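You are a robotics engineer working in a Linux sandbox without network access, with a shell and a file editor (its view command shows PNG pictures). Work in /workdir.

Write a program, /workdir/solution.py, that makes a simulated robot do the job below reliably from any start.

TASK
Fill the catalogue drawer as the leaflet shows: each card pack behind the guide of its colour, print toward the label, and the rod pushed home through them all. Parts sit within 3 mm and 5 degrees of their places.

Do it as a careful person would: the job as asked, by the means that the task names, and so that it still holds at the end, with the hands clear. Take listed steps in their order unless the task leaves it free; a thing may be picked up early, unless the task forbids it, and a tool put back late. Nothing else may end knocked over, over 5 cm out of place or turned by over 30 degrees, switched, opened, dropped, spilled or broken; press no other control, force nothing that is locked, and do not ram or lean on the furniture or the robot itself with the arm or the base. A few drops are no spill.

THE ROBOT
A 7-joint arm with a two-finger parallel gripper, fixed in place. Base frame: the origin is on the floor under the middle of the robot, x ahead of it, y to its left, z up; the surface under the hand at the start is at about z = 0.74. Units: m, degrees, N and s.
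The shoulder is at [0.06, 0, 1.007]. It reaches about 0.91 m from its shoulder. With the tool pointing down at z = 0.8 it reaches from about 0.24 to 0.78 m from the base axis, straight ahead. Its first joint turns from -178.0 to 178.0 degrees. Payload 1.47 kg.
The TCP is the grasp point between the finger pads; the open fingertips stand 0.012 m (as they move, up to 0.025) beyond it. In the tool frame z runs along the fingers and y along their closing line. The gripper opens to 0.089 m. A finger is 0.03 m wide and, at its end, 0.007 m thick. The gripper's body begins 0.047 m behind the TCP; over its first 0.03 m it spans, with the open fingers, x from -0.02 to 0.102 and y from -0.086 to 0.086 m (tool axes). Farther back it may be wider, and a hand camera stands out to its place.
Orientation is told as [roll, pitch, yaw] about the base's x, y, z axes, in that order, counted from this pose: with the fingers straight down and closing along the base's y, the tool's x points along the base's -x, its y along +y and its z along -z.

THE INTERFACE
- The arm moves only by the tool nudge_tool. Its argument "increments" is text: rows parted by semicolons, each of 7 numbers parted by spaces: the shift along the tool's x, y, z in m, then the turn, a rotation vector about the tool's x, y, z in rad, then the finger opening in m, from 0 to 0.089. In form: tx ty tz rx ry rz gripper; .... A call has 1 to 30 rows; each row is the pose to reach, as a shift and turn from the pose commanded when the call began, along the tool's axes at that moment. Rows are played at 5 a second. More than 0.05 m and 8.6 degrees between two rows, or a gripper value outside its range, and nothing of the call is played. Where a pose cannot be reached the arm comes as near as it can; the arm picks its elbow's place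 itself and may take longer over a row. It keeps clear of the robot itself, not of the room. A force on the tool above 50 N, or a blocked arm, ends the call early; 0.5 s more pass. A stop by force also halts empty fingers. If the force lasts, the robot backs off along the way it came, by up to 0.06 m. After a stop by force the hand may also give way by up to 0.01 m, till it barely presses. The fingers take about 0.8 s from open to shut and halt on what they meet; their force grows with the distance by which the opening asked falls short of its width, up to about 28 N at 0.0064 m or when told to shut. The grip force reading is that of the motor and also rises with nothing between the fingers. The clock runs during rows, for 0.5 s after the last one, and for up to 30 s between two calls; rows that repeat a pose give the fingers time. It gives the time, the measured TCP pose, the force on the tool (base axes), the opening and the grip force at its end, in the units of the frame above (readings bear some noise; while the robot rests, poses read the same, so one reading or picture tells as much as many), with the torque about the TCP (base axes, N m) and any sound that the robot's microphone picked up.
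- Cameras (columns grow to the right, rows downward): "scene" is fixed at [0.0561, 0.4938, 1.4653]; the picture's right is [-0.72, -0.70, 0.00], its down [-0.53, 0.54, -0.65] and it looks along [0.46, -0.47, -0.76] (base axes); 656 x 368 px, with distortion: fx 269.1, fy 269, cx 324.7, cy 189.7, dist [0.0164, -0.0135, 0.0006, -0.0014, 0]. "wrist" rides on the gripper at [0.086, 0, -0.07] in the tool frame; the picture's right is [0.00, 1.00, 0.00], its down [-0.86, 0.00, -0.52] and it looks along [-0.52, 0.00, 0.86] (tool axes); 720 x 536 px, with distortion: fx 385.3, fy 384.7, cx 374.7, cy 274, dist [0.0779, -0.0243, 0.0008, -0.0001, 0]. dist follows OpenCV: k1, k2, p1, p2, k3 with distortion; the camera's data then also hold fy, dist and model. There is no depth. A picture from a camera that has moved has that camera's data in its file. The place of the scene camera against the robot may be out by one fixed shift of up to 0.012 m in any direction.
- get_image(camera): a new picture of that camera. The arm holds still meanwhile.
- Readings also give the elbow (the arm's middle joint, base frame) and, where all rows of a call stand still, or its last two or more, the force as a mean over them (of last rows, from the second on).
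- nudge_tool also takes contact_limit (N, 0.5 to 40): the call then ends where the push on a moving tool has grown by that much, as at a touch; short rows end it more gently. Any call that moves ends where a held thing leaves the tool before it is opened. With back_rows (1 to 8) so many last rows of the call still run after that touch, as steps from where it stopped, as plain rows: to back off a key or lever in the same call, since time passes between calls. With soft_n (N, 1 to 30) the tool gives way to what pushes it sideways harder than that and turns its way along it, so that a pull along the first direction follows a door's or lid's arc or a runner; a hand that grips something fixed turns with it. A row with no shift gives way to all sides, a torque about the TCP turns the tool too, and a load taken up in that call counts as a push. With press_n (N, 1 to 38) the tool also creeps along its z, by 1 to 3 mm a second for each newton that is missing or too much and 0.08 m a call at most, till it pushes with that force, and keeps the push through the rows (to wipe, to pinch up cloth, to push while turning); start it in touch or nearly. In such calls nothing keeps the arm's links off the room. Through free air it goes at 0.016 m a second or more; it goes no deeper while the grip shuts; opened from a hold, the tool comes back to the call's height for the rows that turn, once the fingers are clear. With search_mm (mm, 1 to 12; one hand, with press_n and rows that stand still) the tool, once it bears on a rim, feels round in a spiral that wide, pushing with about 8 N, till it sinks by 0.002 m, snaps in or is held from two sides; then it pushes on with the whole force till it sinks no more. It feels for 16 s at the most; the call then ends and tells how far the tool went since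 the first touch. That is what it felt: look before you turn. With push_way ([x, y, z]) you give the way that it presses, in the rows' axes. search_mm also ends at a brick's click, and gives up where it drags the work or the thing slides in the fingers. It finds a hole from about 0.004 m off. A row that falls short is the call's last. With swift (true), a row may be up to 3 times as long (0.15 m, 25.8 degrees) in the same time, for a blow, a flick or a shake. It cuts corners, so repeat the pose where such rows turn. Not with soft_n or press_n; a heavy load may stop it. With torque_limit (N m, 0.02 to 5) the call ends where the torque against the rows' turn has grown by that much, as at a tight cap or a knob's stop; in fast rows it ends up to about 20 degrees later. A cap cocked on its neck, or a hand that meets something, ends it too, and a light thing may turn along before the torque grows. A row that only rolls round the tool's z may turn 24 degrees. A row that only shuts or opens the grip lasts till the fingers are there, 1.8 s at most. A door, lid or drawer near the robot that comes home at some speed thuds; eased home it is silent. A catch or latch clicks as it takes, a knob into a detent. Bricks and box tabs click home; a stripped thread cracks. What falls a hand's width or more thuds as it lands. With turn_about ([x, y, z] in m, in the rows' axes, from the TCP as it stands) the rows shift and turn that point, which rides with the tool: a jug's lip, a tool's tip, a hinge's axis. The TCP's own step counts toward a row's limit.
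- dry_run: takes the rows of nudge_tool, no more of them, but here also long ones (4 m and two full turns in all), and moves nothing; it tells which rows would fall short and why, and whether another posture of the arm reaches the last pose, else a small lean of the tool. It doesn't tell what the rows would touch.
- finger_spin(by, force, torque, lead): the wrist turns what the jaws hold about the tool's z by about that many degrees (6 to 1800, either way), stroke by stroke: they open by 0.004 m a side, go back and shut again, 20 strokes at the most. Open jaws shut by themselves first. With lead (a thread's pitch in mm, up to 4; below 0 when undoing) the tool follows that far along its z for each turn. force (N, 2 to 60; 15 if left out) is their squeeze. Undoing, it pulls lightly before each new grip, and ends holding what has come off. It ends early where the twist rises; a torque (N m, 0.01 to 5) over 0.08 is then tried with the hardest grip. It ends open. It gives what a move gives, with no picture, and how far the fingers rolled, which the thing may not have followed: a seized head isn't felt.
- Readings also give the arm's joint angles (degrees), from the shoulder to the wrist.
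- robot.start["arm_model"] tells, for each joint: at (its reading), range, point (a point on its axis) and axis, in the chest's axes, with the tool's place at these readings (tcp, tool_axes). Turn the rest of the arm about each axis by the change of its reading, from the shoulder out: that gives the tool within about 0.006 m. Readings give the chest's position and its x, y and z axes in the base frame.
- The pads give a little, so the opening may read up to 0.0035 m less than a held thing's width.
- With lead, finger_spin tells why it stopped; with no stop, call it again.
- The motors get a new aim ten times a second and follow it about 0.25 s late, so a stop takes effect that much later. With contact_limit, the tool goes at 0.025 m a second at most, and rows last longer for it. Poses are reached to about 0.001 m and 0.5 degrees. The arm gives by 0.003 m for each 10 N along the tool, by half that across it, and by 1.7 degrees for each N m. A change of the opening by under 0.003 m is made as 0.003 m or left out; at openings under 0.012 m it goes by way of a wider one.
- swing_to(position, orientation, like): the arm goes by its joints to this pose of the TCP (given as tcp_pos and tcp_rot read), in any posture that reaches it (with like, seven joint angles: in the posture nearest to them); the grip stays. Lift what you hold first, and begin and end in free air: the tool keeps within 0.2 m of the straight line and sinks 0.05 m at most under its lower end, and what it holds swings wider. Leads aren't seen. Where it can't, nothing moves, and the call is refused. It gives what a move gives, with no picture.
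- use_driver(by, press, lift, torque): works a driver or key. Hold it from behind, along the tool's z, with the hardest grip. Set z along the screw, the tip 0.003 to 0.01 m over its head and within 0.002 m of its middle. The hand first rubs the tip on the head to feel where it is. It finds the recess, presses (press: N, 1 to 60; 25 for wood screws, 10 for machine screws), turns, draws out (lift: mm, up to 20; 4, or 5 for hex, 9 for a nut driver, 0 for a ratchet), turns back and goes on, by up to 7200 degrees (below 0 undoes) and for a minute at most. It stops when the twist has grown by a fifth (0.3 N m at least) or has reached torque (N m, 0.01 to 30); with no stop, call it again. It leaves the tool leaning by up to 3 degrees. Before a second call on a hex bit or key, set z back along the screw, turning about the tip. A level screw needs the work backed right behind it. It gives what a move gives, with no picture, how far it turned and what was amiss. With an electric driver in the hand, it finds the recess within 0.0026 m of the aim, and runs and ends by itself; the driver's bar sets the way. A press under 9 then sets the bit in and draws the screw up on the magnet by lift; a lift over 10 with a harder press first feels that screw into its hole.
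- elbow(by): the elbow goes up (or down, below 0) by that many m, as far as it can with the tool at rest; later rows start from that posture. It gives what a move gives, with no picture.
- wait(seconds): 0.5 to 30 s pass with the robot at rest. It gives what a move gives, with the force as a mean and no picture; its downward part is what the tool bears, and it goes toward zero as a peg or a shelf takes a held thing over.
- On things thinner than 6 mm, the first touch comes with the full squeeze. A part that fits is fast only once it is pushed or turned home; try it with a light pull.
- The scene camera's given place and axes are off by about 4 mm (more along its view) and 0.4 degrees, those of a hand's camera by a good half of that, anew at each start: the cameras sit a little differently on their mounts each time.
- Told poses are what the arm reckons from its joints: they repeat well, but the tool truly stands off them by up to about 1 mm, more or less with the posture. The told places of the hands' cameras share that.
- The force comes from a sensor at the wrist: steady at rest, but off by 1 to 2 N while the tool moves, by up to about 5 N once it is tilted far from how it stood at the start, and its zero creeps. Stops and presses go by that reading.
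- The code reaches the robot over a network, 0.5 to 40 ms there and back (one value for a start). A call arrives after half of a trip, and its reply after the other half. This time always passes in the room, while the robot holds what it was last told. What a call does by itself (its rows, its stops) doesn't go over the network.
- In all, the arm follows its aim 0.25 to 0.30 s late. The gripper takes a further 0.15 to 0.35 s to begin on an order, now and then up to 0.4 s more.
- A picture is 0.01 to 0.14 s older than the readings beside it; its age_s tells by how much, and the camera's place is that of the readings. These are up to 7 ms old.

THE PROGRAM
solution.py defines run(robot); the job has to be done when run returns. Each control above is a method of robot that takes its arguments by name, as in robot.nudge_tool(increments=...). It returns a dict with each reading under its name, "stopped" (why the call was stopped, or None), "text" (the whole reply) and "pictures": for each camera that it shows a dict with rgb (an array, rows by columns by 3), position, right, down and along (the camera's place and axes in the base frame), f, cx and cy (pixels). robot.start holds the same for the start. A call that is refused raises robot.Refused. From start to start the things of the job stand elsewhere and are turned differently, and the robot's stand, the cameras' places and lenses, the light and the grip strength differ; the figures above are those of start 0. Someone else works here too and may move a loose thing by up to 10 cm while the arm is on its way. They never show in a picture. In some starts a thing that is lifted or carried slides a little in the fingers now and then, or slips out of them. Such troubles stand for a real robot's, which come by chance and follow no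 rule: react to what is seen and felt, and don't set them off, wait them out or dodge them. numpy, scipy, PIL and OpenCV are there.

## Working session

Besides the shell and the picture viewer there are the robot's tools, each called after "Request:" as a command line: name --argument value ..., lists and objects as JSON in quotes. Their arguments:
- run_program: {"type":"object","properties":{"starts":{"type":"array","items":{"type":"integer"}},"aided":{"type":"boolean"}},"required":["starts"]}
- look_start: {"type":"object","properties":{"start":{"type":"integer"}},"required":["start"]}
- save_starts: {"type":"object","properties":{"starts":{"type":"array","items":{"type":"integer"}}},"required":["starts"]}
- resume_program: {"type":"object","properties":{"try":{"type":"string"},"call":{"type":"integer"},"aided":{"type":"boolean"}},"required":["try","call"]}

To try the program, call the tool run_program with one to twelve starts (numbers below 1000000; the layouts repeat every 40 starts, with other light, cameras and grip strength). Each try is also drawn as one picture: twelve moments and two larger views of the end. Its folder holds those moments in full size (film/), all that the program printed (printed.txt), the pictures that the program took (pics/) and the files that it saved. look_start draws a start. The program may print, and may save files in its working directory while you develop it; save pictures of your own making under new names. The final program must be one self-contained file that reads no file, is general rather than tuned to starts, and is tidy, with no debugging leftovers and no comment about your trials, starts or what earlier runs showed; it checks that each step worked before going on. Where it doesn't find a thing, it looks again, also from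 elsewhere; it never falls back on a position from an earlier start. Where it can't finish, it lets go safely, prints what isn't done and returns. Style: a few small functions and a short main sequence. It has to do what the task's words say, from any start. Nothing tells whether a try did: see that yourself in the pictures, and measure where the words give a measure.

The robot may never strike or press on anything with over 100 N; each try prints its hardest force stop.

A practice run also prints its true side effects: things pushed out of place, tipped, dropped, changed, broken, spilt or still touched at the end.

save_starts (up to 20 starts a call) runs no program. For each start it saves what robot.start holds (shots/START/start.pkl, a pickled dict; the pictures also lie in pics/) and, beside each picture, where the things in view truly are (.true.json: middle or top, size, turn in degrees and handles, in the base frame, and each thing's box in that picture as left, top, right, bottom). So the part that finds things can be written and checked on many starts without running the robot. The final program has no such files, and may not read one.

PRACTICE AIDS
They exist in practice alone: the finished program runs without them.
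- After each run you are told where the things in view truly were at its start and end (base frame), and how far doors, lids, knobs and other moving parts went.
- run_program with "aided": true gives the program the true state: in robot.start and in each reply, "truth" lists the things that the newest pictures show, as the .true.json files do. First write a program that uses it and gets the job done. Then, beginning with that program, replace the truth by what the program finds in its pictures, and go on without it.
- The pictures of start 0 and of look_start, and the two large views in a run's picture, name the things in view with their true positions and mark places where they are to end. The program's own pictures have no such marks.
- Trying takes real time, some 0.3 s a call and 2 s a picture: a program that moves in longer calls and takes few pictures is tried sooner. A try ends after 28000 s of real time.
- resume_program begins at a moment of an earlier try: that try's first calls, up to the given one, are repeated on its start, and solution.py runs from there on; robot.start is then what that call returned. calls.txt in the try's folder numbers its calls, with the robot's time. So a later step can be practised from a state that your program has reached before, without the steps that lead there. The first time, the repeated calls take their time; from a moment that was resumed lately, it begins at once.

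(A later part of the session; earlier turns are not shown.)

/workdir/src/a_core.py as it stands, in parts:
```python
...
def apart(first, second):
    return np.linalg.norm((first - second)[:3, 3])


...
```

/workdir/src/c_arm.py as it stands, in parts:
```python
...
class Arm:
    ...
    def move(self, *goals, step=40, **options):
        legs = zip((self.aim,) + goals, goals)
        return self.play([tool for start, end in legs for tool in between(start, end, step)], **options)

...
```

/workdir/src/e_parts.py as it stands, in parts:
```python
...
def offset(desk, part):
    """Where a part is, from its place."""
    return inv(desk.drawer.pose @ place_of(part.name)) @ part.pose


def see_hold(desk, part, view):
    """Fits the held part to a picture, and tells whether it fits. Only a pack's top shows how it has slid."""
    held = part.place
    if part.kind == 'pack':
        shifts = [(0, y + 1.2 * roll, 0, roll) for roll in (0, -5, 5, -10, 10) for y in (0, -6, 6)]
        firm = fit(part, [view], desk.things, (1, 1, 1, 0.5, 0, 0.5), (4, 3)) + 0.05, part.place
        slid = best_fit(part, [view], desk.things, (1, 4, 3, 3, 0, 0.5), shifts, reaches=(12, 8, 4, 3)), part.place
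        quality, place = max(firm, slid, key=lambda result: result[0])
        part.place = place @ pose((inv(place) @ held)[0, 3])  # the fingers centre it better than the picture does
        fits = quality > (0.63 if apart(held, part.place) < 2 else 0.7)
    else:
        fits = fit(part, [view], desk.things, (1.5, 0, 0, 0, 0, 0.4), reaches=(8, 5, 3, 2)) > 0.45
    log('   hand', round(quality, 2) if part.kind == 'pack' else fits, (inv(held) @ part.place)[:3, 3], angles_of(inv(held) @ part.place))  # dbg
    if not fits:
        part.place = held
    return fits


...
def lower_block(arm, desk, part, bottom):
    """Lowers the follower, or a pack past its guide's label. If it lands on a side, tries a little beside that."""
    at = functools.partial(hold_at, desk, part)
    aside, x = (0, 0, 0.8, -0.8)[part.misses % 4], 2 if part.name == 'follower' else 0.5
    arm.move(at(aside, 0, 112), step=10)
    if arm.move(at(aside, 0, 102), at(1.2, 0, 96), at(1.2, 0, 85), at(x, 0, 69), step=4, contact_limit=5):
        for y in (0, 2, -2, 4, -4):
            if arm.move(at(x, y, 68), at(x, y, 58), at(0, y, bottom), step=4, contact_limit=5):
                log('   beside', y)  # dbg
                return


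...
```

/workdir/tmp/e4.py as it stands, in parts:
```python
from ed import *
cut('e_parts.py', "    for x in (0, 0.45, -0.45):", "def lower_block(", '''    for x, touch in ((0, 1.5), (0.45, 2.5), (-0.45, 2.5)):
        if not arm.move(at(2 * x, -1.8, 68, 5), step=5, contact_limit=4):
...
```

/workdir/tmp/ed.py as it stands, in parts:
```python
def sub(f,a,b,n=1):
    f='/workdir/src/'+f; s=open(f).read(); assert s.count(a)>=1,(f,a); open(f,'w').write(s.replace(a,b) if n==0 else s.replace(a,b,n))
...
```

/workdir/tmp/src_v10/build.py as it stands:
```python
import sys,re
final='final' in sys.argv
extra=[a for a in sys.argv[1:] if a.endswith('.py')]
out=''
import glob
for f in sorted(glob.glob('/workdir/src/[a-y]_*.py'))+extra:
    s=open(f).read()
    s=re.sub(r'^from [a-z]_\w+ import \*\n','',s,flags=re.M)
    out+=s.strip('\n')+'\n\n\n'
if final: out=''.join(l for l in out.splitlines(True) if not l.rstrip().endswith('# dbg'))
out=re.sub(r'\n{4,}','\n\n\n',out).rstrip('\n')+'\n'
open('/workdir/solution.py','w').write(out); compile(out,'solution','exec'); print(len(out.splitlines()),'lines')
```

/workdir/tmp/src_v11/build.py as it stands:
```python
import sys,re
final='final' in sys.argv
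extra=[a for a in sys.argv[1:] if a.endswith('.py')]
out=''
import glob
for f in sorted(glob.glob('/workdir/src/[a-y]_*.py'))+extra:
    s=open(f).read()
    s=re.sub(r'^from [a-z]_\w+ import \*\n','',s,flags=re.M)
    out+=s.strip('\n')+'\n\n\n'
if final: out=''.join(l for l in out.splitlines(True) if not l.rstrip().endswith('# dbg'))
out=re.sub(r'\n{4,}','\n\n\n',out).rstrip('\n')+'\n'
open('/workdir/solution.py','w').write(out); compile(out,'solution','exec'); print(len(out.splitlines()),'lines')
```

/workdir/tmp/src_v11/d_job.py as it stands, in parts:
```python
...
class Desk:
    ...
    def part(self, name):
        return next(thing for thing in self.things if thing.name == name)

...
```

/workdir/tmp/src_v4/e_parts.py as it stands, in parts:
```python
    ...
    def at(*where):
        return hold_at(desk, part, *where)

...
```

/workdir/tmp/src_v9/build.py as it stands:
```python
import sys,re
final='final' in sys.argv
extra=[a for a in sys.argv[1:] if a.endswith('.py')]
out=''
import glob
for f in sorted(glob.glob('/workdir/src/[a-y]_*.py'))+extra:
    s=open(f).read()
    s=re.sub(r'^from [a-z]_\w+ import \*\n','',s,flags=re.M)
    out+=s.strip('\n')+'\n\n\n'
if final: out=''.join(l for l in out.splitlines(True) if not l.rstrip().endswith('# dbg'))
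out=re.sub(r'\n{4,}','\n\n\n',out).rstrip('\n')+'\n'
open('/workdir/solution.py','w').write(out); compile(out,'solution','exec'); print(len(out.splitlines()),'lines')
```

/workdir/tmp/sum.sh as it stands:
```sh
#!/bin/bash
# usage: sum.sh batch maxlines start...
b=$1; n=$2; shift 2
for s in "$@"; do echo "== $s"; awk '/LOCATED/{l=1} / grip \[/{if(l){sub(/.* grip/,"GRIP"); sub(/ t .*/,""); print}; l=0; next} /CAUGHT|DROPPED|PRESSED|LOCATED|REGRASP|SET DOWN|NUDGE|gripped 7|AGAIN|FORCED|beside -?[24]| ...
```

```bash
cd /workdir && cat tmp/t84.py; sed -n '/^def best_fit/,/^def [a-z_]*(/p' src/a_core.py; grep -n "def snap" -A12 src/*.py | cut -c1-220
```

```text
from sv2 import *
from multiprocessing import Pool
def one(run):
    S=pickle.load(open(f'/workdir/runs/{run}/snaps.pkl','rb')); P=pics(run); out=[]
    for i,s in enumerate(S):
        if s[0].endswith('pack') and s[5]<40:
            desk,tag,count,mount,tool,width=load_desk(run,i,Desk); v=View(P[count],mount,width); p=desk.part(tag); h=p.place
            shifts = [(0, y + 1.2 * roll, 0, roll) for roll in (0, -5, 5, -10, 10) for y in (0, -6, 6)]
            q=best_fit(p, [v], desk.things, (1, 4, 3, 3, 0, 0.5), shifts, reaches=(12, 8, 4, 3)); a=inv(h)@p.place; p.place=h
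            ok=see_hold(desk,p,v); b=inv(h)@p.place
            out.append((run,tag,round(inv(h)[1,3]),round(q,2),ok,np.r_[a[:3,3],angles_of(a)[0]].round(1),np.r_[b[:3,3],angles_of(b)[0]].round(1)))
    return out
runs=[f.split('/')[-2] for f in sorted(glob.glob('/workdir/runs/069*/snaps.pkl')+glob.glob('/workdir/runs/055*/snaps.pkl')+glob.glob('/workdir/runs/046*/snaps.pkl'))]
with Pool(2) as p: Rs=sum(p.map(one,runs,1),[])
for r in Rs:
    if abs(r[5][1])>1.6 or abs(r[6][1])>1.6 or not r[4]: print(*r)
print(len(Rs),np.median(np.abs([r[5] for r in Rs]),0),np.median(np.abs([r[6] for r in Rs]),0),np.percentile(np.abs([r[6][0]-r[5][0] for r in Rs]),(50,90,99)))
def best_fit(thing, views, things, freedom=ON_TABLE, shifts=((0,), (0, 5), (0, -5), (5,), (-5,)), **options):
    """The best of several fits, each begun with another shift, as edges that lie close together can be mixed up."""
    mount = views[0].mount
    start, mount_before, fits = thing.place, mount.copy(), []
    for shift in shifts:
        thing.place, mount[:] = start @ pose(*shift), mount_before
        fits.append((fit(thing, views, things, freedom, **options), thing.place, mount.copy()))
        if fits[-1][0] > 0.85:
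            break
    quality, thing.place, mount[:] = max(fits, key=lambda result: result[0] + 0.03 * (result is fits[0]))
    return quality
np.set_printoptions(precision=1, suppress=True, linewidth=200)  # dbg
LOG = []  # dbg
def log(*a): print(*a, file=open('log.txt', 'a' if LOG else 'w')); LOG.append(0)  # dbg
src/a_core.py:321:def snap(tag, arm, desk):  # dbg
src/a_core.py-322-    import pickle  # dbg
src/a_core.py-323-    SNAPS.append((tag, arm.count, arm.mount.copy(), arm.pose, arm.aim, arm.width, [(t.name, t.boxes, t.pose, 'hand' if t.carrier is arm else t.carrier and desk.things.index(t.carrier), t.faint) for t in
src/a_core.py-324-    pickle.dump(SNAPS, open('snaps.pkl', 'wb'))  # dbg
src/a_core.py-325-    pickle.dump({t.name: t.colour for t in desk.things}, open('colours.pkl', 'wb'))  # dbg
src/a_core.py-326-import warnings; warnings.simplefilter('ignore')  # dbg
```

```bash
cd /workdir/src && PYTHONPATH=/workdir/tmp python - <<'E'
from ed import *
sub('e_parts.py',"for roll in (0, -5, 5, -10, 10) for y","for roll in (0, -4, 4) for y")
sub('e_parts.py',"quality, place = max(firm, slid, key=lambda result: result[0])","quality, place = max(firm, slid, key=lambda result: result[0] * (apart(held, result[1]) < 10))")
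sub('e_parts.py',"""    aside, x = (0, 0, 0.8, -0.8)[part.misses % 4], 2 if part.name == 'follower' else 0.5
    arm.move(at(aside, 0, 112), step=10)
    if arm.move(at(aside, 0, 102), at(1.2, 0, 96), at(1.2, 0, 85), at(x, 0, 69), step=4, contact_limit=5):
""","""    aside = (0, 0, -0.8, 0.8)[part.misses % 4]
    past, x = {'follower': (1.2, 2), 'white pack': (0, 0)}.get(part.name, (1.2 + aside, 0.5))
    arm.move(at(aside, 0, 112), step=10)
    if arm.move(at(aside, 0, 102), at(past, 0, 96), at(past, 0, 85), at(x, 0, 69), step=4, contact_limit=5):
""")
E
grep -h -B6 "CAUGHT white pack 7[4-7]\|CAUGHT [a-z]* pack 7[4-7]" /workdir/runs/0[3-7]*/log.txt | grep "CAUGHT\|   down" | cut -c1-70; grep -h "CAUGHT [a-z]* pack [7-9][0-9]\." /workdir/runs/0[3-7]*/log.txt | sort | uniq -c | head -30; cd ../tmp; sed -i "s#^runs=.*#runs=[f.split('/')[-2] for b in ('055','069','073','074') for f in sorted(glob.glob(f'/workdir/runs/{b}*/snaps.pkl'))]#" t84.py; time python t84.py | cut -c1-120
```

```text
   down [ 1.4  0.3 77.8] [-0.2  0.1  0.1] [0.1, 0.0, -1.2]
CAUGHT white pack 77.8
   down [ 1.3  0.9 77.3] [ 0.4  0.1 -0. ] [0.5, 0.1, -0.1]
CAUGHT white pack 77.3
   down [ 1.3  1.1 77.6] [0.5 0.1 0.1] [-0.1, 0.1, -0.4]
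CAUGHT white pack 77.6
   down [ 1.6  0.8 77.7] [0.2 0.1 0.2] [0.1, -0.1, -1.5]
CAUGHT white pack 77.7
   down [ 1.6 -0.3 75.3] [ 0.1 -0.1 -0.2] [0.0, 0.2, -1.7]
CAUGHT white pack 75.3
   down [ 1.7 -0.4 76.4] [ 0.1 -0.4  0.2] [-1.1, -0.5, 1.2]
CAUGHT white pack 76.4
   down [ 1.9  0.7 75.2] [ 0.3 -0.2 -0.3] [-1.1, -0.7, -1.8]
CAUGHT white pack 75.2
      1 CAUGHT green pack 70.2
      1 CAUGHT white pack 75.2
      1 CAUGHT white pack 75.3
      1 CAUGHT white pack 76.4
      1 CAUGHT white pack 77.3
      1 CAUGHT white pack 77.6
      1 CAUGHT white pack 77.7
      1 CAUGHT white pack 77.8
      1 CAUGHT white pack 90.2
055_start259 purple pack -4 0.87 True [-0.3 -3.2  2.6 -3.6] [ 0.  -2.1  2.1 -2.7]
055_start265 purple pack 0 0.74 True [  0.1 -20.    2.3 -15. ] [ 0.  -0.3 -6.6 -0.1]
055_start266 white pack 1 0.58 False [-0.6  0.3  0.8  0.3] [ 0.  0.  0. -0.]
055_start266 red pack 0 0.57 False [-0.6  0.4  0.5  0.3] [0. 0. 0. 0.]
055_start266 red pack -17 0.87 True [ 0.1  2.9 -0.7  2.1] [ 0.   2.9 -0.7  2.1]
055_start267 purple pack 0 0.72 True [ -0.6 -22.3   1.6 -15.1] [0.  0.4 0.8 0.2]
055_start267 red pack 0 0.74 False [ -0.4 -22.7   1.7 -15.3] [-0.  0.  0.  0.]
069_start272 orange pack -44 1.0 True [-0.4 -3.8 -3.5 -3.2] [-0.  -3.8 -3.5 -3. ]
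069_start276 orange pack -44 1.0 True [ 0.1 -3.2  0.9 -0.3] [ 0.  -0.1  0.6  0. ]
069_start276 orange pack -44 1.0 True [ 0.4 -3.4  0.2 -0.5] [-0.  -0.4  0.1 -0.1]
073_start321 blue pack 39 0.73 True [-0.6  3.5  4.2  5.4] [0.  3.  3.8 4.5]
073_start327 orange pack -45 0.92 True [ 1.  -5.2 -0.9 -2. ] [-0.  -5.2 -0.9 -2.1]
073_start327 green pack -44 0.92 True [ 1.  -4.2 -1.4 -2.3] [-0.   4.3 -2.  -1.7]
073_start327 green pack -44 0.93 True [ 1.  -6.5  0.3  0.2] [0.  0.3 0.1 0.1]
073_start327 red pack 36 0.86 True [ 0.8  2.8 -1.   2.6] [-0.   2.8 -1.1  2.6]
074_start334 orange pack -44 1.0 True [ 0.3 -3.8 -3.2 -3.1] [ 0.  -3.7 -3.1 -3.1]
074_start334 yellow pack -1 0.74 True [  0.1 -20.1   2.7 -14.8] [ 0.   0.1 -4.9  0.1]
074_start338 white pack 1 0.76 True [-0.4 22.2  1.4 15.6] [-0.  -0.6  0.7  0.3]
074_start338 purple pack 0 0.72 True [-0.2  1.9  1.   0. ] [-0.   2.   1.   0.1]
074_start341 purple pack -4 0.86 True [ 0.4  0.2 -8.2  0.5] [-0.  -5.6 -3.5 -4.2]
074_start341 purple pack 0 0.47 False [ 1.3 -6.4  2.7 -4.2] [ 0.  0.  0. -0.]
342 [0.3 0.3 0.5 0.2] [0.  0.2 0.4 0.1] [0.3 0.8 1.3]
real	0m47.858s
user	1m25.526s
sys	0m1.847s
```

```bash
cd /workdir/src && PYTHONPATH=/workdir/tmp python - <<'E'
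from ed import *
sub('e_parts.py',"""    aside = (0, 0, -0.8, 0.8)[part.misses % 4]
    past, x = {'follower': (1.2, 2), 'white pack': (0, 0)}.get(part.name, (1.2 + aside, 0.5))
""","""    aside, x = (0, 0, -0.8, 0.8)[part.misses % 4], 2 if part.name == 'follower' else 0.5
    past = aside + (0.3 + offset(desk, desk.part('follower'))[0, 3] / 2 if part.name == 'white pack' else 1.2)
""")
E
python build.py ../tmp/x20.py
```

```text
1773 lines
```

Request:
run_program --starts '[342,343,344,345,347,348,349,350,378,360,362,380]' --aided true

```text
start 342: the program ran to its end; ended at 732 s after 451 calls; force stops 0; side effects: none; picture: runs/075_start342/film.png
truly, at the start (base frame, m): catalogue drawer middle [0.6, -0.052, 0.787], turned -110.0 degrees; guide card middle [0.399, -0.388, 0.793], turned -88.0 degrees; card pack middle [0.661, 0.279, 0.783], turned -86.0 degrees; guide card middle [0.403, -0.496, 0.793], turned -88.0 degrees; card pack middle [0.38, 0.309, 0.783], turned -93.0 degrees; guide card middle [0.396, -0.28, 0.793], turned -88.0 degrees; card pack middle [0.37, 0.141, 0.783], turned -93.0 degrees; guide card middle [0.401, -0.424, 0.793], turned -88.0 degrees; card pack middle [0.664, 0.223, 0.783], turned -86.0 degrees; guide card middle [0.397, -0.316, 0.793], turned -88.0 degrees; card pack middle [0.373, 0.197, 0.783], turned -93.0 degrees; guide card middle [0.402, -0.46, 0.793], turned -88.0 degrees; card pack middle [0.657, 0.335, 0.783], turned -86.0 degrees; guide card middle [0.398, -0.352, 0.793], turned -88.0 degrees; card pack middle [0.377, 0.253, 0.783], turned -93.0 degrees; follower block middle [0.668, 0.167, 0.785], turned -86.0 degrees
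truly, at the end (base frame, m): catalogue drawer middle [0.6, -0.052, 0.787], turned -102.0 degrees; guide card middle [0.579, -0.152, 0.801], turned -102.0 degrees; card pack middle [0.583, -0.135, 0.791], turned -102.0 degrees; guide card middle [0.586, -0.121, 0.801], turned -102.0 degrees; card pack middle [0.588, -0.104, 0.791], turned -102.0 degrees; guide card middle [0.593, -0.089, 0.801], turned -102.0 degrees; card pack middle [0.596, -0.074, 0.791], turned -101.0 degrees; guide card middle [0.599, -0.058, 0.801], turned -102.0 degrees; card pack middle [0.603, -0.042, 0.791], turned -102.0 degrees; guide card middle [0.606, -0.027, 0.801], turned -102.0 degrees; card pack middle [0.608, -0.01, 0.791], turned -102.0 degrees; guide card middle [0.613, 0.005, 0.801], turned -102.0 degrees; card pack middle [0.614, 0.019, 0.791], turned -102.0 degrees; guide card middle [0.619, 0.037, 0.801], turned -102.0 degrees; card pack middle [0.622, 0.051, 0.791], turned -102.0 degrees; follower block middle [0.625, 0.072, 0.793], turned -102.0 degrees
The drawer is filled and the rod is home.

start 343: the program ran to its end; ended at 735 s after 453 calls; force stops 0; side effects: none; picture: runs/075_start343/film.png
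truly, at the start (base frame, m): catalogue drawer middle [0.553, -0.014, 0.787], turned -112.0 degrees; guide card middle [0.421, -0.351, 0.793], turned -87.0 degrees; card pack middle [0.614, 0.327, 0.783], turned -75.0 degrees; guide card middle [0.427, -0.459, 0.793], turned -87.0 degrees; card pack middle [0.342, 0.362, 0.783], turned -94.0 degrees; guide card middle [0.416, -0.243, 0.793], turned -87.0 degrees; card pack middle [0.331, 0.194, 0.783], turned -94.0 degrees; guide card middle [0.423, -0.387, 0.793], turned -87.0 degrees; card pack middle [0.629, 0.273, 0.783], turned -75.0 degrees; guide card middle [0.418, -0.279, 0.793], turned -87.0 degrees; card pack middle [0.335, 0.25, 0.783], turned -94.0 degrees; guide card middle [0.425, -0.423, 0.793], turned -87.0 degrees; card pack middle [0.599, 0.381, 0.783], turned -75.0 degrees; guide card middle [0.42, -0.315, 0.793], turned -87.0 degrees; card pack middle [0.338, 0.306, 0.783], turned -94.0 degrees; follower block middle [0.643, 0.219, 0.785], turned -75.0 degrees
truly, at the end (base frame, m): catalogue drawer middle [0.553, -0.014, 0.787], turned -92.0 degrees; guide card middle [0.55, -0.115, 0.801], turned -92.0 degrees; card pack middle [0.551, -0.1, 0.791], turned -91.0 degrees; guide card middle [0.551, -0.083, 0.801], turned -92.0 degrees; card pack middle [0.55, -0.068, 0.791], turned -92.0 degrees; guide card middle [0.552, -0.051, 0.801], turned -92.0 degrees; card pack middle [0.552, -0.036, 0.791], turned -92.0 degrees; guide card middle [0.553, -0.02, 0.801], turned -92.0 degrees; card pack middle [0.554, -0.003, 0.791], turned -92.0 degrees; guide card middle [0.555, 0.012, 0.801], turned -92.0 degrees; card pack middle [0.554, 0.029, 0.791], turned -92.0 degrees; guide card middle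 [0.556, 0.044, 0.801], turned -92.0 degrees; card pack middle [0.555, 0.061, 0.791], turned -93.0 degrees; guide card middle [0.556, 0.077, 0.801], turned -92.0 degrees; card pack middle [0.557, 0.092, 0.791], turned -92.0 degrees; follower block middle [0.558, 0.113, 0.793], turned -92.0 degrees
The drawer is filled and the rod is home.

start 344: the program ran to its end; ended at 770 s after 461 calls; force stops 0; side effects: none; picture: runs/075_start344/film.png
truly, at the start (base frame, m): catalogue drawer middle [0.587, 0.003, 0.787], turned -89.0 degrees; guide card middle [0.492, -0.409, 0.793], turned -114.0 degrees; card pack middle [0.629, 0.325, 0.783], turned -91.0 degrees; guide card middle [0.448, -0.508, 0.793], turned -114.0 degrees; card pack middle [0.39, 0.335, 0.783], turned -89.0 degrees; guide card middle [0.535, -0.31, 0.793], turned -114.0 degrees; card pack middle [0.393, 0.167, 0.783], turned -89.0 degrees; guide card middle [0.477, -0.442, 0.793], turned -114.0 degrees; card pack middle [0.628, 0.269, 0.783], turned -91.0 degrees; guide card middle [0.521, -0.343, 0.793], turned -114.0 degrees; card pack middle [0.392, 0.223, 0.783], turned -89.0 degrees; guide card middle [0.463, -0.475, 0.793], turned -114.0 degrees; card pack middle [0.63, 0.381, 0.783], turned -91.0 degrees; guide card middle [0.506, -0.376, 0.793], turned -114.0 degrees; card pack middle [0.391, 0.279, 0.783], turned -89.0 degrees; follower block middle [0.626, 0.213, 0.785], turned -91.0 degrees
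truly, at the end (base frame, m): catalogue drawer middle [0.588, 0.002, 0.787], turned -81.0 degrees; guide card middle [0.603, -0.098, 0.801], turned -81.0 degrees; card pack middle [0.602, -0.082, 0.791], turned -81.0 degrees; guide card middle [0.599, -0.066, 0.801], turned -81.0 degrees; card pack middle [0.595, -0.051, 0.791], turned -81.0 degrees; guide card middle [0.594, -0.035, 0.801], turned -81.0 degrees; card pack middle [0.591, -0.019, 0.791], turned -80.0 degrees; guide card middle [0.589, -0.003, 0.801], turned -81.0 degrees; card pack middle [0.587, 0.012, 0.791], turned -81.0 degrees; guide card middle [0.584, 0.028, 0.801], turned -81.0 degrees; card pack middle [0.581, 0.043, 0.791], turned -82.0 degrees; guide card middle [0.579, 0.06, 0.801], turned -81.0 degrees; card pack middle [0.577, 0.075, 0.791], turned -81.0 degrees; guide card middle [0.574, 0.092, 0.801], turned -81.0 degrees; card pack middle [0.572, 0.107, 0.791], turned -81.0 degrees; follower block middle [0.569, 0.127, 0.793], turned -81.0 degrees
The drawer is filled and the rod is home.

start 345: the program ran to its end; ended at 728 s after 452 calls; force stops 0; side effects: none; picture: runs/075_start345/film.png
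truly, at the start (base frame, m): catalogue drawer middle [0.535, -0.122, 0.787], turned -94.0 degrees; guide card middle [0.424, -0.486, 0.793], turned -99.0 degrees; card pack middle [0.564, 0.226, 0.783], turned -72.0 degrees; guide card middle [0.406, -0.593, 0.793], turned -99.0 degrees; card pack middle [0.329, 0.279, 0.783], turned -80.0 degrees; guide card middle [0.442, -0.379, 0.793], turned -99.0 degrees; card pack middle [0.357, 0.114, 0.783], turned -80.0 degrees; guide card middle [0.418, -0.522, 0.793], turned -99.0 degrees; card pack middle [0.582, 0.173, 0.783], turned -72.0 degrees; guide card middle [0.436, -0.415, 0.793], turned -99.0 degrees; card pack middle [0.348, 0.169, 0.783], turned -80.0 degrees; guide card middle [0.412, -0.557, 0.793], turned -99.0 degrees; card pack middle [0.546, 0.279, 0.783], turned -72.0 degrees; guide card middle [0.43, -0.451, 0.793], turned -99.0 degrees; card pack middle [0.339, 0.224, 0.783], turned -80.0 degrees; follower block middle [0.599, 0.12, 0.785], turned -72.0 degrees
truly, at the end (base frame, m): catalogue drawer middle [0.535, -0.123, 0.787], turned -86.0 degrees; guide card middle [0.541, -0.224, 0.801], turned -86.0 degrees; card pack middle [0.541, -0.207, 0.791], turned -86.0 degrees; guide card middle [0.54, -0.192, 0.801], turned -86.0 degrees; card pack middle [0.538, -0.176, 0.791], turned -86.0 degrees; guide card middle [0.538, -0.16, 0.801], turned -86.0 degrees; card pack middle [0.536, -0.144, 0.791], turned -87.0 degrees; guide card middle [0.536, -0.128, 0.801], turned -86.0 degrees; card pack middle [0.535, -0.112, 0.791], turned -87.0 degrees; guide card middle [0.533, -0.096, 0.801], turned -86.0 degrees; card pack middle [0.531, -0.081, 0.791], turned -86.0 degrees; guide card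 middle [0.532, -0.064, 0.801], turned -86.0 degrees; card pack middle [0.531, -0.049, 0.791], turned -86.0 degrees; guide card middle [0.53, -0.032, 0.801], turned -86.0 degrees; card pack middle [0.528, -0.017, 0.791], turned -86.0 degrees; follower block middle [0.527, 0.004, 0.793], turned -87.0 degrees
The drawer is filled and the rod is home.

start 347: the program ran to its end; ended at 858 s after 494 calls; force stops 0; side effects: none; picture: runs/075_start347/film.png
truly, at the start (base frame, m): catalogue drawer middle [0.532, 0.006, 0.787], turned -85.0 degrees; guide card middle [0.416, -0.317, 0.793], turned -85.0 degrees; card pack middle [0.608, 0.347, 0.783], turned -98.0 degrees; guide card middle [0.425, -0.425, 0.793], turned -85.0 degrees; card pack middle [0.389, 0.42, 0.783], turned -92.0 degrees; guide card middle [0.407, -0.209, 0.793], turned -85.0 degrees; card pack middle [0.384, 0.252, 0.783], turned -92.0 degrees; guide card middle [0.419, -0.353, 0.793], turned -85.0 degrees; card pack middle [0.6, 0.291, 0.783], turned -98.0 degrees; guide card middle [0.41, -0.245, 0.793], turned -85.0 degrees; card pack middle [0.385, 0.308, 0.783], turned -92.0 degrees; guide card middle [0.422, -0.389, 0.793], turned -85.0 degrees; card pack middle [0.615, 0.402, 0.783], turned -98.0 degrees; guide card middle [0.413, -0.281, 0.793], turned -85.0 degrees; card pack middle [0.387, 0.364, 0.783], turned -92.0 degrees; follower block middle [0.593, 0.236, 0.785], turned -98.0 degrees
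truly, at the end (base frame, m): catalogue drawer middle [0.533, 0.006, 0.787], turned -85.0 degrees; guide card middle [0.542, -0.095, 0.801], turned -85.0 degrees; card pack middle [0.541, -0.08, 0.791], turned -84.0 degrees; guide card middle [0.539, -0.063, 0.801], turned -85.0 degrees; card pack middle [0.537, -0.047, 0.791], turned -85.0 degrees; guide card middle [0.536, -0.031, 0.801], turned -85.0 degrees; card pack middle [0.534, -0.015, 0.791], turned -85.0 degrees; guide card middle [0.533, 0.0, 0.801], turned -85.0 degrees; card pack middle [0.532, 0.016, 0.791], turned -85.0 degrees; guide card middle [0.531, 0.032, 0.801], turned -85.0 degrees; card pack middle [0.528, 0.049, 0.791], turned -85.0 degrees; guide card middle [0.528, 0.064, 0.801], turned -85.0 degrees; card pack middle [0.526, 0.08, 0.791], turned -84.0 degrees; guide card middle [0.525, 0.096, 0.801], turned -85.0 degrees; card pack middle [0.523, 0.111, 0.791], turned -84.0 degrees; follower block middle [0.521, 0.132, 0.793], turned -85.0 degrees
The drawer is filled and the rod is home.

start 348: the program ran to its end; ended at 951 s after 552 calls; force stops 0; side effects: none; picture: runs/075_start348/film.png
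truly, at the start (base frame, m): catalogue drawer middle [0.605, -0.008, 0.787], turned -77.0 degrees; guide card middle [0.467, -0.343, 0.793], turned -69.0 degrees; card pack middle [0.575, 0.314, 0.783], turned -99.0 degrees; guide card middle [0.505, -0.444, 0.793], turned -69.0 degrees; card pack middle [0.376, 0.365, 0.783], turned -87.0 degrees; guide card middle [0.428, -0.242, 0.793], turned -69.0 degrees; card pack middle [0.387, 0.197, 0.783], turned -87.0 degrees; guide card middle [0.479, -0.376, 0.793], turned -69.0 degrees; card pack middle [0.566, 0.259, 0.783], turned -99.0 degrees; guide card middle [0.441, -0.275, 0.793], turned -69.0 degrees; card pack middle [0.383, 0.253, 0.783], turned -87.0 degrees; guide card middle [0.492, -0.41, 0.793], turned -69.0 degrees; card pack middle [0.583, 0.37, 0.783], turned -99.0 degrees; guide card middle [0.454, -0.309, 0.793], turned -69.0 degrees; card pack middle [0.38, 0.309, 0.783], turned -87.0 degrees; follower block middle [0.557, 0.204, 0.785], turned -99.0 degrees
truly, at the end (base frame, m): catalogue drawer middle [0.606, -0.008, 0.787], turned -78.0 degrees; guide card middle [0.629, -0.108, 0.801], turned -78.0 degrees; card pack middle [0.625, -0.091, 0.791], turned -77.0 degrees; guide card middle [0.621, -0.076, 0.801], turned -78.0 degrees; card pack middle [0.617, -0.06, 0.791], turned -77.0 degrees; guide card middle [0.615, -0.044, 0.801], turned -78.0 degrees; card pack middle [0.61, -0.029, 0.791], turned -77.0 degrees; guide card middle [0.608, -0.014, 0.801], turned -78.0 degrees; card pack middle [0.605, 0.002, 0.791], turned -77.0 degrees; guide card middle [0.6, 0.018, 0.801], turned -78.0 degrees; card pack middle [0.597, 0.032, 0.791], turned -78.0 degrees; guide card middle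 [0.594, 0.049, 0.801], turned -78.0 degrees; card pack middle [0.59, 0.065, 0.791], turned -77.0 degrees; guide card middle [0.587, 0.08, 0.801], turned -78.0 degrees; card pack middle [0.584, 0.095, 0.791], turned -77.0 degrees; follower block middle [0.578, 0.116, 0.793], turned -77.0 degrees
The drawer is filled and the rod is home.

start 349: the program ran to its end; ended at 1298 s after 685 calls; force stops 0; side effects: none; picture: runs/075_start349/film.png
truly, at the start (base frame, m): catalogue drawer middle [0.478, 0.0, 0.787], turned 91.0 degrees; guide card middle [0.464, -0.34, 0.793], turned -92.0 degrees; card pack middle [0.565, 0.335, 0.783], turned -101.0 degrees; guide card middle [0.461, -0.448, 0.793], turned -92.0 degrees; card pack middle [0.345, 0.42, 0.783], turned -89.0 degrees; guide card middle [0.467, -0.232, 0.793], turned -92.0 degrees; card pack middle [0.348, 0.252, 0.783], turned -89.0 degrees; guide card middle [0.463, -0.376, 0.793], turned -92.0 degrees; card pack middle [0.554, 0.281, 0.783], turned -101.0 degrees; guide card middle [0.466, -0.268, 0.793], turned -92.0 degrees; card pack middle [0.347, 0.308, 0.783], turned -89.0 degrees; guide card middle [0.462, -0.412, 0.793], turned -92.0 degrees; card pack middle [0.576, 0.39, 0.783], turned -101.0 degrees; guide card middle [0.465, -0.304, 0.793], turned -92.0 degrees; card pack middle [0.346, 0.364, 0.783], turned -89.0 degrees; follower block middle [0.543, 0.226, 0.785], turned -101.0 degrees
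truly, at the end (base frame, m): catalogue drawer middle [0.486, 0.0, 0.787], turned 93.0 degrees; guide card middle [0.481, 0.101, 0.801], turned 93.0 degrees; card pack middle [0.482, 0.086, 0.791], turned 92.0 degrees; guide card middle [0.483, 0.069, 0.801], turned 93.0 degrees; card pack middle [0.485, 0.053, 0.791], turned 93.0 degrees; guide card middle [0.485, 0.037, 0.801], turned 93.0 degrees; card pack middle [0.486, 0.021, 0.791], turned 93.0 degrees; guide card middle [0.486, 0.006, 0.801], turned 93.0 degrees; card pack middle [0.486, -0.011, 0.791], turned 93.0 degrees; guide card middle [0.488, -0.026, 0.801], turned 93.0 degrees; card pack middle [0.489, -0.043, 0.791], turned 93.0 degrees; guide card middle [0.49, -0.058, 0.801], turned 93.0 degrees; card pack middle [0.491, -0.074, 0.791], turned 92.0 degrees; guide card middle [0.49, -0.09, 0.801], turned 93.0 degrees; card pack middle [0.492, -0.106, 0.791], turned 93.0 degrees; follower block middle [0.492, -0.126, 0.793], turned 93.0 degrees
The drawer is filled and the rod is home.

start 350: the program ran to its end; ended at 707 s after 439 calls; force stops 0; side effects: none; picture: runs/075_start350/film.png
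truly, at the start (base frame, m): catalogue drawer middle [0.594, -0.062, 0.787], turned -82.0 degrees; guide card middle [0.485, -0.424, 0.793], turned -70.0 degrees; card pack middle [0.637, 0.319, 0.783], turned -97.0 degrees; guide card middle [0.522, -0.525, 0.793], turned -70.0 degrees; card pack middle [0.395, 0.365, 0.783], turned -94.0 degrees; guide card middle [0.448, -0.322, 0.793], turned -70.0 degrees; card pack middle [0.383, 0.197, 0.783], turned -94.0 degrees; guide card middle [0.497, -0.458, 0.793], turned -70.0 degrees; card pack middle [0.631, 0.263, 0.783], turned -97.0 degrees; guide card middle [0.46, -0.356, 0.793], turned -70.0 degrees; card pack middle [0.387, 0.253, 0.783], turned -94.0 degrees; guide card middle [0.509, -0.491, 0.793], turned -70.0 degrees; card pack middle [0.644, 0.374, 0.783], turned -97.0 degrees; guide card middle [0.472, -0.39, 0.793], turned -70.0 degrees; card pack middle [0.391, 0.309, 0.783], turned -94.0 degrees; follower block middle [0.624, 0.208, 0.785], turned -97.0 degrees
truly, at the end (base frame, m): catalogue drawer middle [0.595, -0.062, 0.787], turned -82.0 degrees; guide card middle [0.609, -0.163, 0.801], turned -82.0 degrees; card pack middle [0.607, -0.146, 0.791], turned -82.0 degrees; guide card middle [0.604, -0.131, 0.801], turned -82.0 degrees; card pack middle [0.601, -0.115, 0.791], turned -82.0 degrees; guide card middle [0.6, -0.099, 0.801], turned -82.0 degrees; card pack middle [0.598, -0.083, 0.791], turned -83.0 degrees; guide card middle [0.595, -0.068, 0.801], turned -82.0 degrees; card pack middle [0.594, -0.05, 0.791], turned -83.0 degrees; guide card middle [0.591, -0.036, 0.801], turned -83.0 degrees; card pack middle [0.588, -0.02, 0.791], turned -83.0 degrees; guide card middle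 [0.587, -0.004, 0.801], turned -82.0 degrees; card pack middle [0.584, 0.011, 0.791], turned -83.0 degrees; guide card middle [0.582, 0.027, 0.801], turned -82.0 degrees; card pack middle [0.581, 0.042, 0.791], turned -82.0 degrees; follower block middle [0.579, 0.063, 0.793], turned -82.0 degrees
The drawer is filled and the rod is home.

start 378: the program ran to its end; ended at 1224 s after 639 calls; force stops 0; side effects: none; picture: runs/075_start378/film.png
truly, at the start (base frame, m): catalogue drawer middle [0.624, -0.064, 0.787], turned 79.0 degrees; guide card middle [0.564, -0.443, 0.793], turned -82.0 degrees; card pack middle [0.686, 0.267, 0.783], turned -98.0 degrees; guide card middle [0.58, -0.55, 0.793], turned -82.0 degrees; card pack middle [0.425, 0.322, 0.783], turned -91.0 degrees; guide card middle [0.548, -0.337, 0.793], turned -82.0 degrees; card pack middle [0.422, 0.154, 0.783], turned -91.0 degrees; guide card middle [0.569, -0.479, 0.793], turned -82.0 degrees; card pack middle [0.678, 0.211, 0.783], turned -98.0 degrees; guide card middle [0.553, -0.372, 0.793], turned -82.0 degrees; card pack middle [0.423, 0.21, 0.783], turned -91.0 degrees; guide card middle [0.574, -0.515, 0.793], turned -82.0 degrees; card pack middle [0.694, 0.322, 0.783], turned -98.0 degrees; guide card middle [0.558, -0.408, 0.793], turned -82.0 degrees; card pack middle [0.424, 0.266, 0.783], turned -91.0 degrees; follower block middle [0.67, 0.156, 0.785], turned -98.0 degrees
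truly, at the end (base frame, m): catalogue drawer middle [0.614, -0.063, 0.787], turned 103.0 degrees; guide card middle [0.592, 0.036, 0.801], turned 103.0 degrees; card pack middle [0.595, 0.019, 0.791], turned 103.0 degrees; guide card middle [0.599, 0.005, 0.801], turned 103.0 degrees; card pack middle [0.603, -0.011, 0.791], turned 103.0 degrees; guide card middle [0.606, -0.026, 0.801], turned 103.0 degrees; card pack middle [0.609, -0.041, 0.791], turned 102.0 degrees; guide card middle [0.613, -0.057, 0.801], turned 103.0 degrees; card pack middle [0.616, -0.073, 0.791], turned 103.0 degrees; guide card middle [0.62, -0.089, 0.801], turned 103.0 degrees; card pack middle [0.625, -0.105, 0.791], turned 103.0 degrees; guide card middle [0.627, -0.12, 0.801], turned 103.0 degrees; card pack middle [0.63, -0.136, 0.791], turned 103.0 degrees; guide card middle [0.634, -0.151, 0.801], turned 103.0 degrees; card pack middle [0.638, -0.166, 0.791], turned 103.0 degrees; follower block middle [0.642, -0.187, 0.793], turned 103.0 degrees
The drawer is filled and the rod is home.

start 360: the program ran to its end; ended at 717 s after 446 calls; force stops 0; side effects: none; picture: runs/075_start360/film.png
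truly, at the start (base frame, m): catalogue drawer middle [0.497, -0.048, 0.787], turned -79.0 degrees; guide card middle [0.443, -0.403, 0.793], turned -83.0 degrees; card pack middle [0.532, 0.324, 0.783], turned -85.0 degrees; guide card middle [0.456, -0.51, 0.793], turned -83.0 degrees; card pack middle [0.33, 0.364, 0.783], turned -88.0 degrees; guide card middle [0.43, -0.295, 0.793], turned -83.0 degrees; card pack middle [0.337, 0.196, 0.783], turned -88.0 degrees; guide card middle [0.447, -0.438, 0.793], turned -83.0 degrees; card pack middle [0.537, 0.268, 0.783], turned -85.0 degrees; guide card middle [0.434, -0.331, 0.793], turned -83.0 degrees; card pack middle [0.334, 0.252, 0.783], turned -88.0 degrees; guide card middle [0.451, -0.474, 0.793], turned -83.0 degrees; card pack middle [0.527, 0.379, 0.783], turned -85.0 degrees; guide card middle [0.439, -0.367, 0.793], turned -83.0 degrees; card pack middle [0.332, 0.308, 0.783], turned -88.0 degrees; follower block middle [0.543, 0.212, 0.785], turned -85.0 degrees
truly, at the end (base frame, m): catalogue drawer middle [0.498, -0.048, 0.787], turned -79.0 degrees; guide card middle [0.516, -0.148, 0.801], turned -79.0 degrees; card pack middle [0.514, -0.13, 0.791], turned -79.0 degrees; guide card middle [0.511, -0.116, 0.801], turned -79.0 degrees; card pack middle [0.507, -0.1, 0.791], turned -79.0 degrees; guide card middle [0.505, -0.085, 0.801], turned -79.0 degrees; card pack middle [0.503, -0.068, 0.791], turned -79.0 degrees; guide card middle [0.499, -0.053, 0.801], turned -79.0 degrees; card pack middle [0.497, -0.037, 0.791], turned -79.0 degrees; guide card middle [0.493, -0.022, 0.801], turned -79.0 degrees; card pack middle [0.489, -0.006, 0.791], turned -79.0 degrees; guide card middle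 [0.487, 0.01, 0.801], turned -79.0 degrees; card pack middle [0.484, 0.025, 0.791], turned -79.0 degrees; guide card middle [0.481, 0.041, 0.801], turned -79.0 degrees; card pack middle [0.478, 0.056, 0.791], turned -80.0 degrees; follower block middle [0.473, 0.077, 0.793], turned -79.0 degrees
The drawer is filled and the rod is home.

start 362: the program ran to its end; ended at 701 s after 441 calls; force stops 0; side effects: none; picture: runs/075_start362/film.png
truly, at the start (base frame, m): catalogue drawer middle [0.605, 0.014, 0.787], turned -105.0 degrees; guide card middle [0.553, -0.376, 0.793], turned -67.0 degrees; card pack middle [0.671, 0.374, 0.783], turned -105.0 degrees; guide card middle [0.595, -0.476, 0.793], turned -67.0 degrees; card pack middle [0.43, 0.447, 0.783], turned -83.0 degrees; guide card middle [0.511, -0.277, 0.793], turned -67.0 degrees; card pack middle [0.449, 0.28, 0.783], turned -83.0 degrees; guide card middle [0.567, -0.41, 0.793], turned -67.0 degrees; card pack middle [0.656, 0.32, 0.783], turned -105.0 degrees; guide card middle [0.525, -0.31, 0.793], turned -67.0 degrees; card pack middle [0.443, 0.335, 0.783], turned -83.0 degrees; guide card middle [0.581, -0.443, 0.793], turned -67.0 degrees; card pack middle [0.686, 0.428, 0.783], turned -105.0 degrees; guide card middle [0.539, -0.343, 0.793], turned -67.0 degrees; card pack middle [0.437, 0.391, 0.783], turned -83.0 degrees; follower block middle [0.642, 0.266, 0.785], turned -105.0 degrees
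truly, at the end (base frame, m): catalogue drawer middle [0.606, 0.014, 0.787], turned -123.0 degrees; guide card middle [0.551, -0.07, 0.801], turned -123.0 degrees; card pack middle [0.56, -0.057, 0.791], turned -123.0 degrees; guide card middle [0.568, -0.043, 0.801], turned -123.0 degrees; card pack middle [0.576, -0.03, 0.791], turned -123.0 degrees; guide card middle [0.586, -0.017, 0.801], turned -123.0 degrees; card pack middle [0.595, -0.004, 0.791], turned -124.0 degrees; guide card middle [0.603, 0.01, 0.801], turned -123.0 degrees; card pack middle [0.612, 0.021, 0.791], turned -123.0 degrees; guide card middle [0.621, 0.036, 0.801], turned -123.0 degrees; card pack middle [0.628, 0.049, 0.791], turned -124.0 degrees; guide card middle [0.639, 0.063, 0.801], turned -123.0 degrees; card pack middle [0.649, 0.077, 0.791], turned -123.0 degrees; guide card middle [0.655, 0.09, 0.801], turned -123.0 degrees; card pack middle [0.663, 0.102, 0.791], turned -123.0 degrees; follower block middle [0.676, 0.12, 0.793], turned -123.0 degrees
The drawer is filled and the rod is home.

start 380: the program ran to its end; ended at 710 s after 448 calls; force stops 0; side effects: none; picture: runs/075_start380/film.png
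truly, at the start (base frame, m): catalogue drawer middle [0.574, -0.055, 0.787], turned -84.0 degrees; guide card middle [0.521, -0.375, 0.793], turned -72.0 degrees; card pack middle [0.593, 0.325, 0.783], turned -69.0 degrees; guide card middle [0.553, -0.478, 0.793], turned -72.0 degrees; card pack middle [0.381, 0.362, 0.783], turned -81.0 degrees; guide card middle [0.488, -0.272, 0.793], turned -72.0 degrees; card pack middle [0.406, 0.196, 0.783], turned -81.0 degrees; guide card middle [0.532, -0.409, 0.793], turned -72.0 degrees; card pack middle [0.612, 0.272, 0.783], turned -69.0 degrees; guide card middle [0.499, -0.307, 0.793], turned -72.0 degrees; card pack middle [0.398, 0.251, 0.783], turned -81.0 degrees; guide card middle [0.543, -0.444, 0.793], turned -72.0 degrees; card pack middle [0.573, 0.377, 0.783], turned -69.0 degrees; guide card middle [0.51, -0.341, 0.793], turned -72.0 degrees; card pack middle [0.39, 0.307, 0.783], turned -81.0 degrees; follower block middle [0.632, 0.22, 0.785], turned -69.0 degrees
truly, at the end (base frame, m): catalogue drawer middle [0.574, -0.055, 0.787], turned -78.0 degrees; guide card middle [0.595, -0.155, 0.801], turned -78.0 degrees; card pack middle [0.592, -0.138, 0.791], turned -78.0 degrees; guide card middle [0.588, -0.124, 0.801], turned -78.0 degrees; card pack middle [0.584, -0.107, 0.791], turned -77.0 degrees; guide card middle [0.581, -0.092, 0.801], turned -78.0 degrees; card pack middle [0.578, -0.076, 0.791], turned -78.0 degrees; guide card middle [0.575, -0.061, 0.801], turned -78.0 degrees; card pack middle [0.572, -0.045, 0.791], turned -78.0 degrees; guide card middle [0.569, -0.029, 0.801], turned -78.0 degrees; card pack middle [0.564, -0.014, 0.791], turned -78.0 degrees; guide card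 middle [0.561, 0.002, 0.801], turned -78.0 degrees; card pack middle [0.559, 0.018, 0.791], turned -78.0 degrees; guide card middle [0.555, 0.033, 0.801], turned -78.0 degrees; card pack middle [0.552, 0.048, 0.791], turned -77.0 degrees; follower block middle [0.548, 0.069, 0.793], turned -78.0 degrees
The drawer is filled and the rod is home.
```

```bash
cd /workdir && python tmp/tol.py 075 | sed 's/seen \[.*\] filled \[[^]]*\]//' | cut -c1-120; tmp/sum.sh 075 40 342 343 344 345 347 348 349 350 378 360 362 380 | grep -v "^FORCED\|^PRESSED\|^$\|AGAIN guide stand" | cut -c1-200; grep -h "pushed" runs/075_*/log.txt | awk '{printf "%s ",$2}'
```

```text
342  end None g None
343  end [ 0.0  0.1  0.0 -1.0 -1.0 -1.0 -0.1 -0.6] g -0.6
344  end [-0.8 -0.6 -0.8 -0.0  0.4  0.2 -0.2  0.1] g -0.8
345  end [-1.8 -0.9 -1.0 -1.0 -0.2 -0.1 -0.2 -0.8] g -1.0
347  end [ 0.4 -0.9 -1.0 -0.0 -1.3 -0.3  0.5 -0.1] g -0.4
348  end [-0.9 -0.9 -0.6  0.0  1.0 -0.7  0.7 -0.6] g -0.2
349  end [ 0.1 -1.0 -1.0 -1.0 -1.1 -0.2 -0.2  0.4] g -0.4
350  end [-1.1 -0.7 -0.8 -2.0 -0.6  0.2  1.1  0.5] g -0.3
360  end [-2.5 -1.2 -1.4 -1.0 -0.9 -0.3  0.1 -1.0] g -0.6
362  end [-1.4 -0.8 -0.9  0.9  0.7 -2.3  1.2 -0.5] g -1.0
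378  end [-1.8 -0.9  0.6 -0.2 -1.4 -0.7  0.2 -0.6] g -0.3
380  end [-1.1 -1.1 -0.6 -0.2 -0.2 -0.5  0.7 -0.2] g -0.1
seen [-0.2  0.0  0.0 -0.0  0.2  0.1  0.2 -0.2] [ 0.5  0.3  0.4  0.7  0.7  0.4  0.5  0.2]
filled [-1.0 -0.8 -0.7 -0.5 -0.4 -0.5  0.3 -0.3] [ 0.8  0.3  0.5  0.8  0.8  0.7  0.5  0.5]
end [-1.0 -0.8 -0.7 -0.5 -0.4 -0.5  0.3 -0.3] [ 0.8  0.3  0.5  0.7  0.8  0.7  0.5  0.5]
guides [-0.5 -0.7 -0.7 -0.3 -0.4 -0.5 -0.5] [ 0.6  0.5  0.3  0.5  0.3  0.4  0.4]
== 342
== 343
== 344
DROPPED stopped in row 4: [630 381 861] 291
FAILED a part slipped out of the fingers | LOC 0.94 0.23 [629 381 747] [-0 -0 -91] | GRIP [0. 0. 61] [180 0. 90]
== 345
== 347
DROPPED stopped in row 4: [639 271 962] 403
FAILED a part slipped out of the fingers | LOC 0.79 0.6 [619 300 770] [96 90 0.] | REGRASP 75 [-180 -30 -6] [-90 0. 180] | GRIP [2 16 37] [90 0. 120] |  gripped 74 16 [0.8, 0.5, 0.6] | down 0.1 | LOC 
== 348
CAUGHT white guide 46 | down 23 | LOC 0.84 0.25 [649 -96 785] [27 12 -77] | GRIP [0. 50 39] [180 15 90]
CAUGHT white guide 73 | down 26 | LOC 0.83 0.25 [653 -96 786] [28 11 -77] | GRIP [0. 50 39] [180 10 90] |  corner True 0.45 1
CAUGHT blue guide 48 | down 23 | LOC 0.84 0.2 [653 -96 786] [28 11 -77] | GRIP [0. 50 39] [180 10 90]
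== 349
AGAIN pack stand 0.84 [-0 4] 1 |  beside 2
CAUGHT purple guide 43 | down 23 | LOC 0.82 0.23 [518 97 788] [-30 11 92] | GRIP [0. -50 39] [180 0. -90]
CAUGHT orange guide 47 | down  | LOC 0.82 0.21 [510 97 786] [-28 11 92] | GRIP [0. -50 39] [180 10 -90] |  corner True 0.45 3 |  corner True -05 -0
CAUGHT blue guide 44 | down 23 | LOC 0.83 0.23 [514 97 787] [-29 11 92] | GRIP [0. -50 39] [180 10 -90] |  corner True 0.45 -0 |  corner True -05 0.6
CAUGHT yellow guide 43 | down 23 | LOC 0.85 0.2 [514 98 787] [-29 10 92] | GRIP [0. -50 39] [180 10 -90] |  corner True 0.45 3
CAUGHT green guide 27 | down 23 | LOC 0.82 0.17 [511 97 786] [-28 11 92] | GRIP [0. -50 39] [180 10 -90]
== 350
 |  beside -2
== 378
DROPPED stopped in row 4: [670 155 855] 239
FAILED a part slipped out of the fingers | LOC 0.92 0.22 [670 156 746] [0. 0.8 -97] | GRIP [0. 0. 54] [180 0. 90] |  corner True -05 -1 |  corner True 0.45 2
CAUGHT red guide 54 | down 16 | LOC 0.77 0.17 [617 37 785] [-27 10 102] | GRIP [0. -38 48] [180 0. -90]
DROPPED stopped in row 4: [611 58 1010.3] 897
FAILED a part slipped out of the fingers | LOC 0.81 0.17 [633 43 791] [-33 9 102] | GRIP [0. -38 48] [180 0. -90]
CAUGHT red guide 50 | down 5 | LOC 0.78 0.18 [619 35 786] [-28 13 102] | GRIP [0. -44 48] [180 0. -90]
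CAUGHT red guide 53 | down 5 | LOC 0.75 0.2 [621 34 788] [-29 14 102] | GRIP [0. -38 48] [180 0. -90]
== 360
 |  corner True 0.45 0.4 |  corner True 0.45 -0
== 362
== 380
272.6 272.2 272.6 272.5 272.3 272.7 272.6 272.9 271.0 273.0 272.0 272.2 
```

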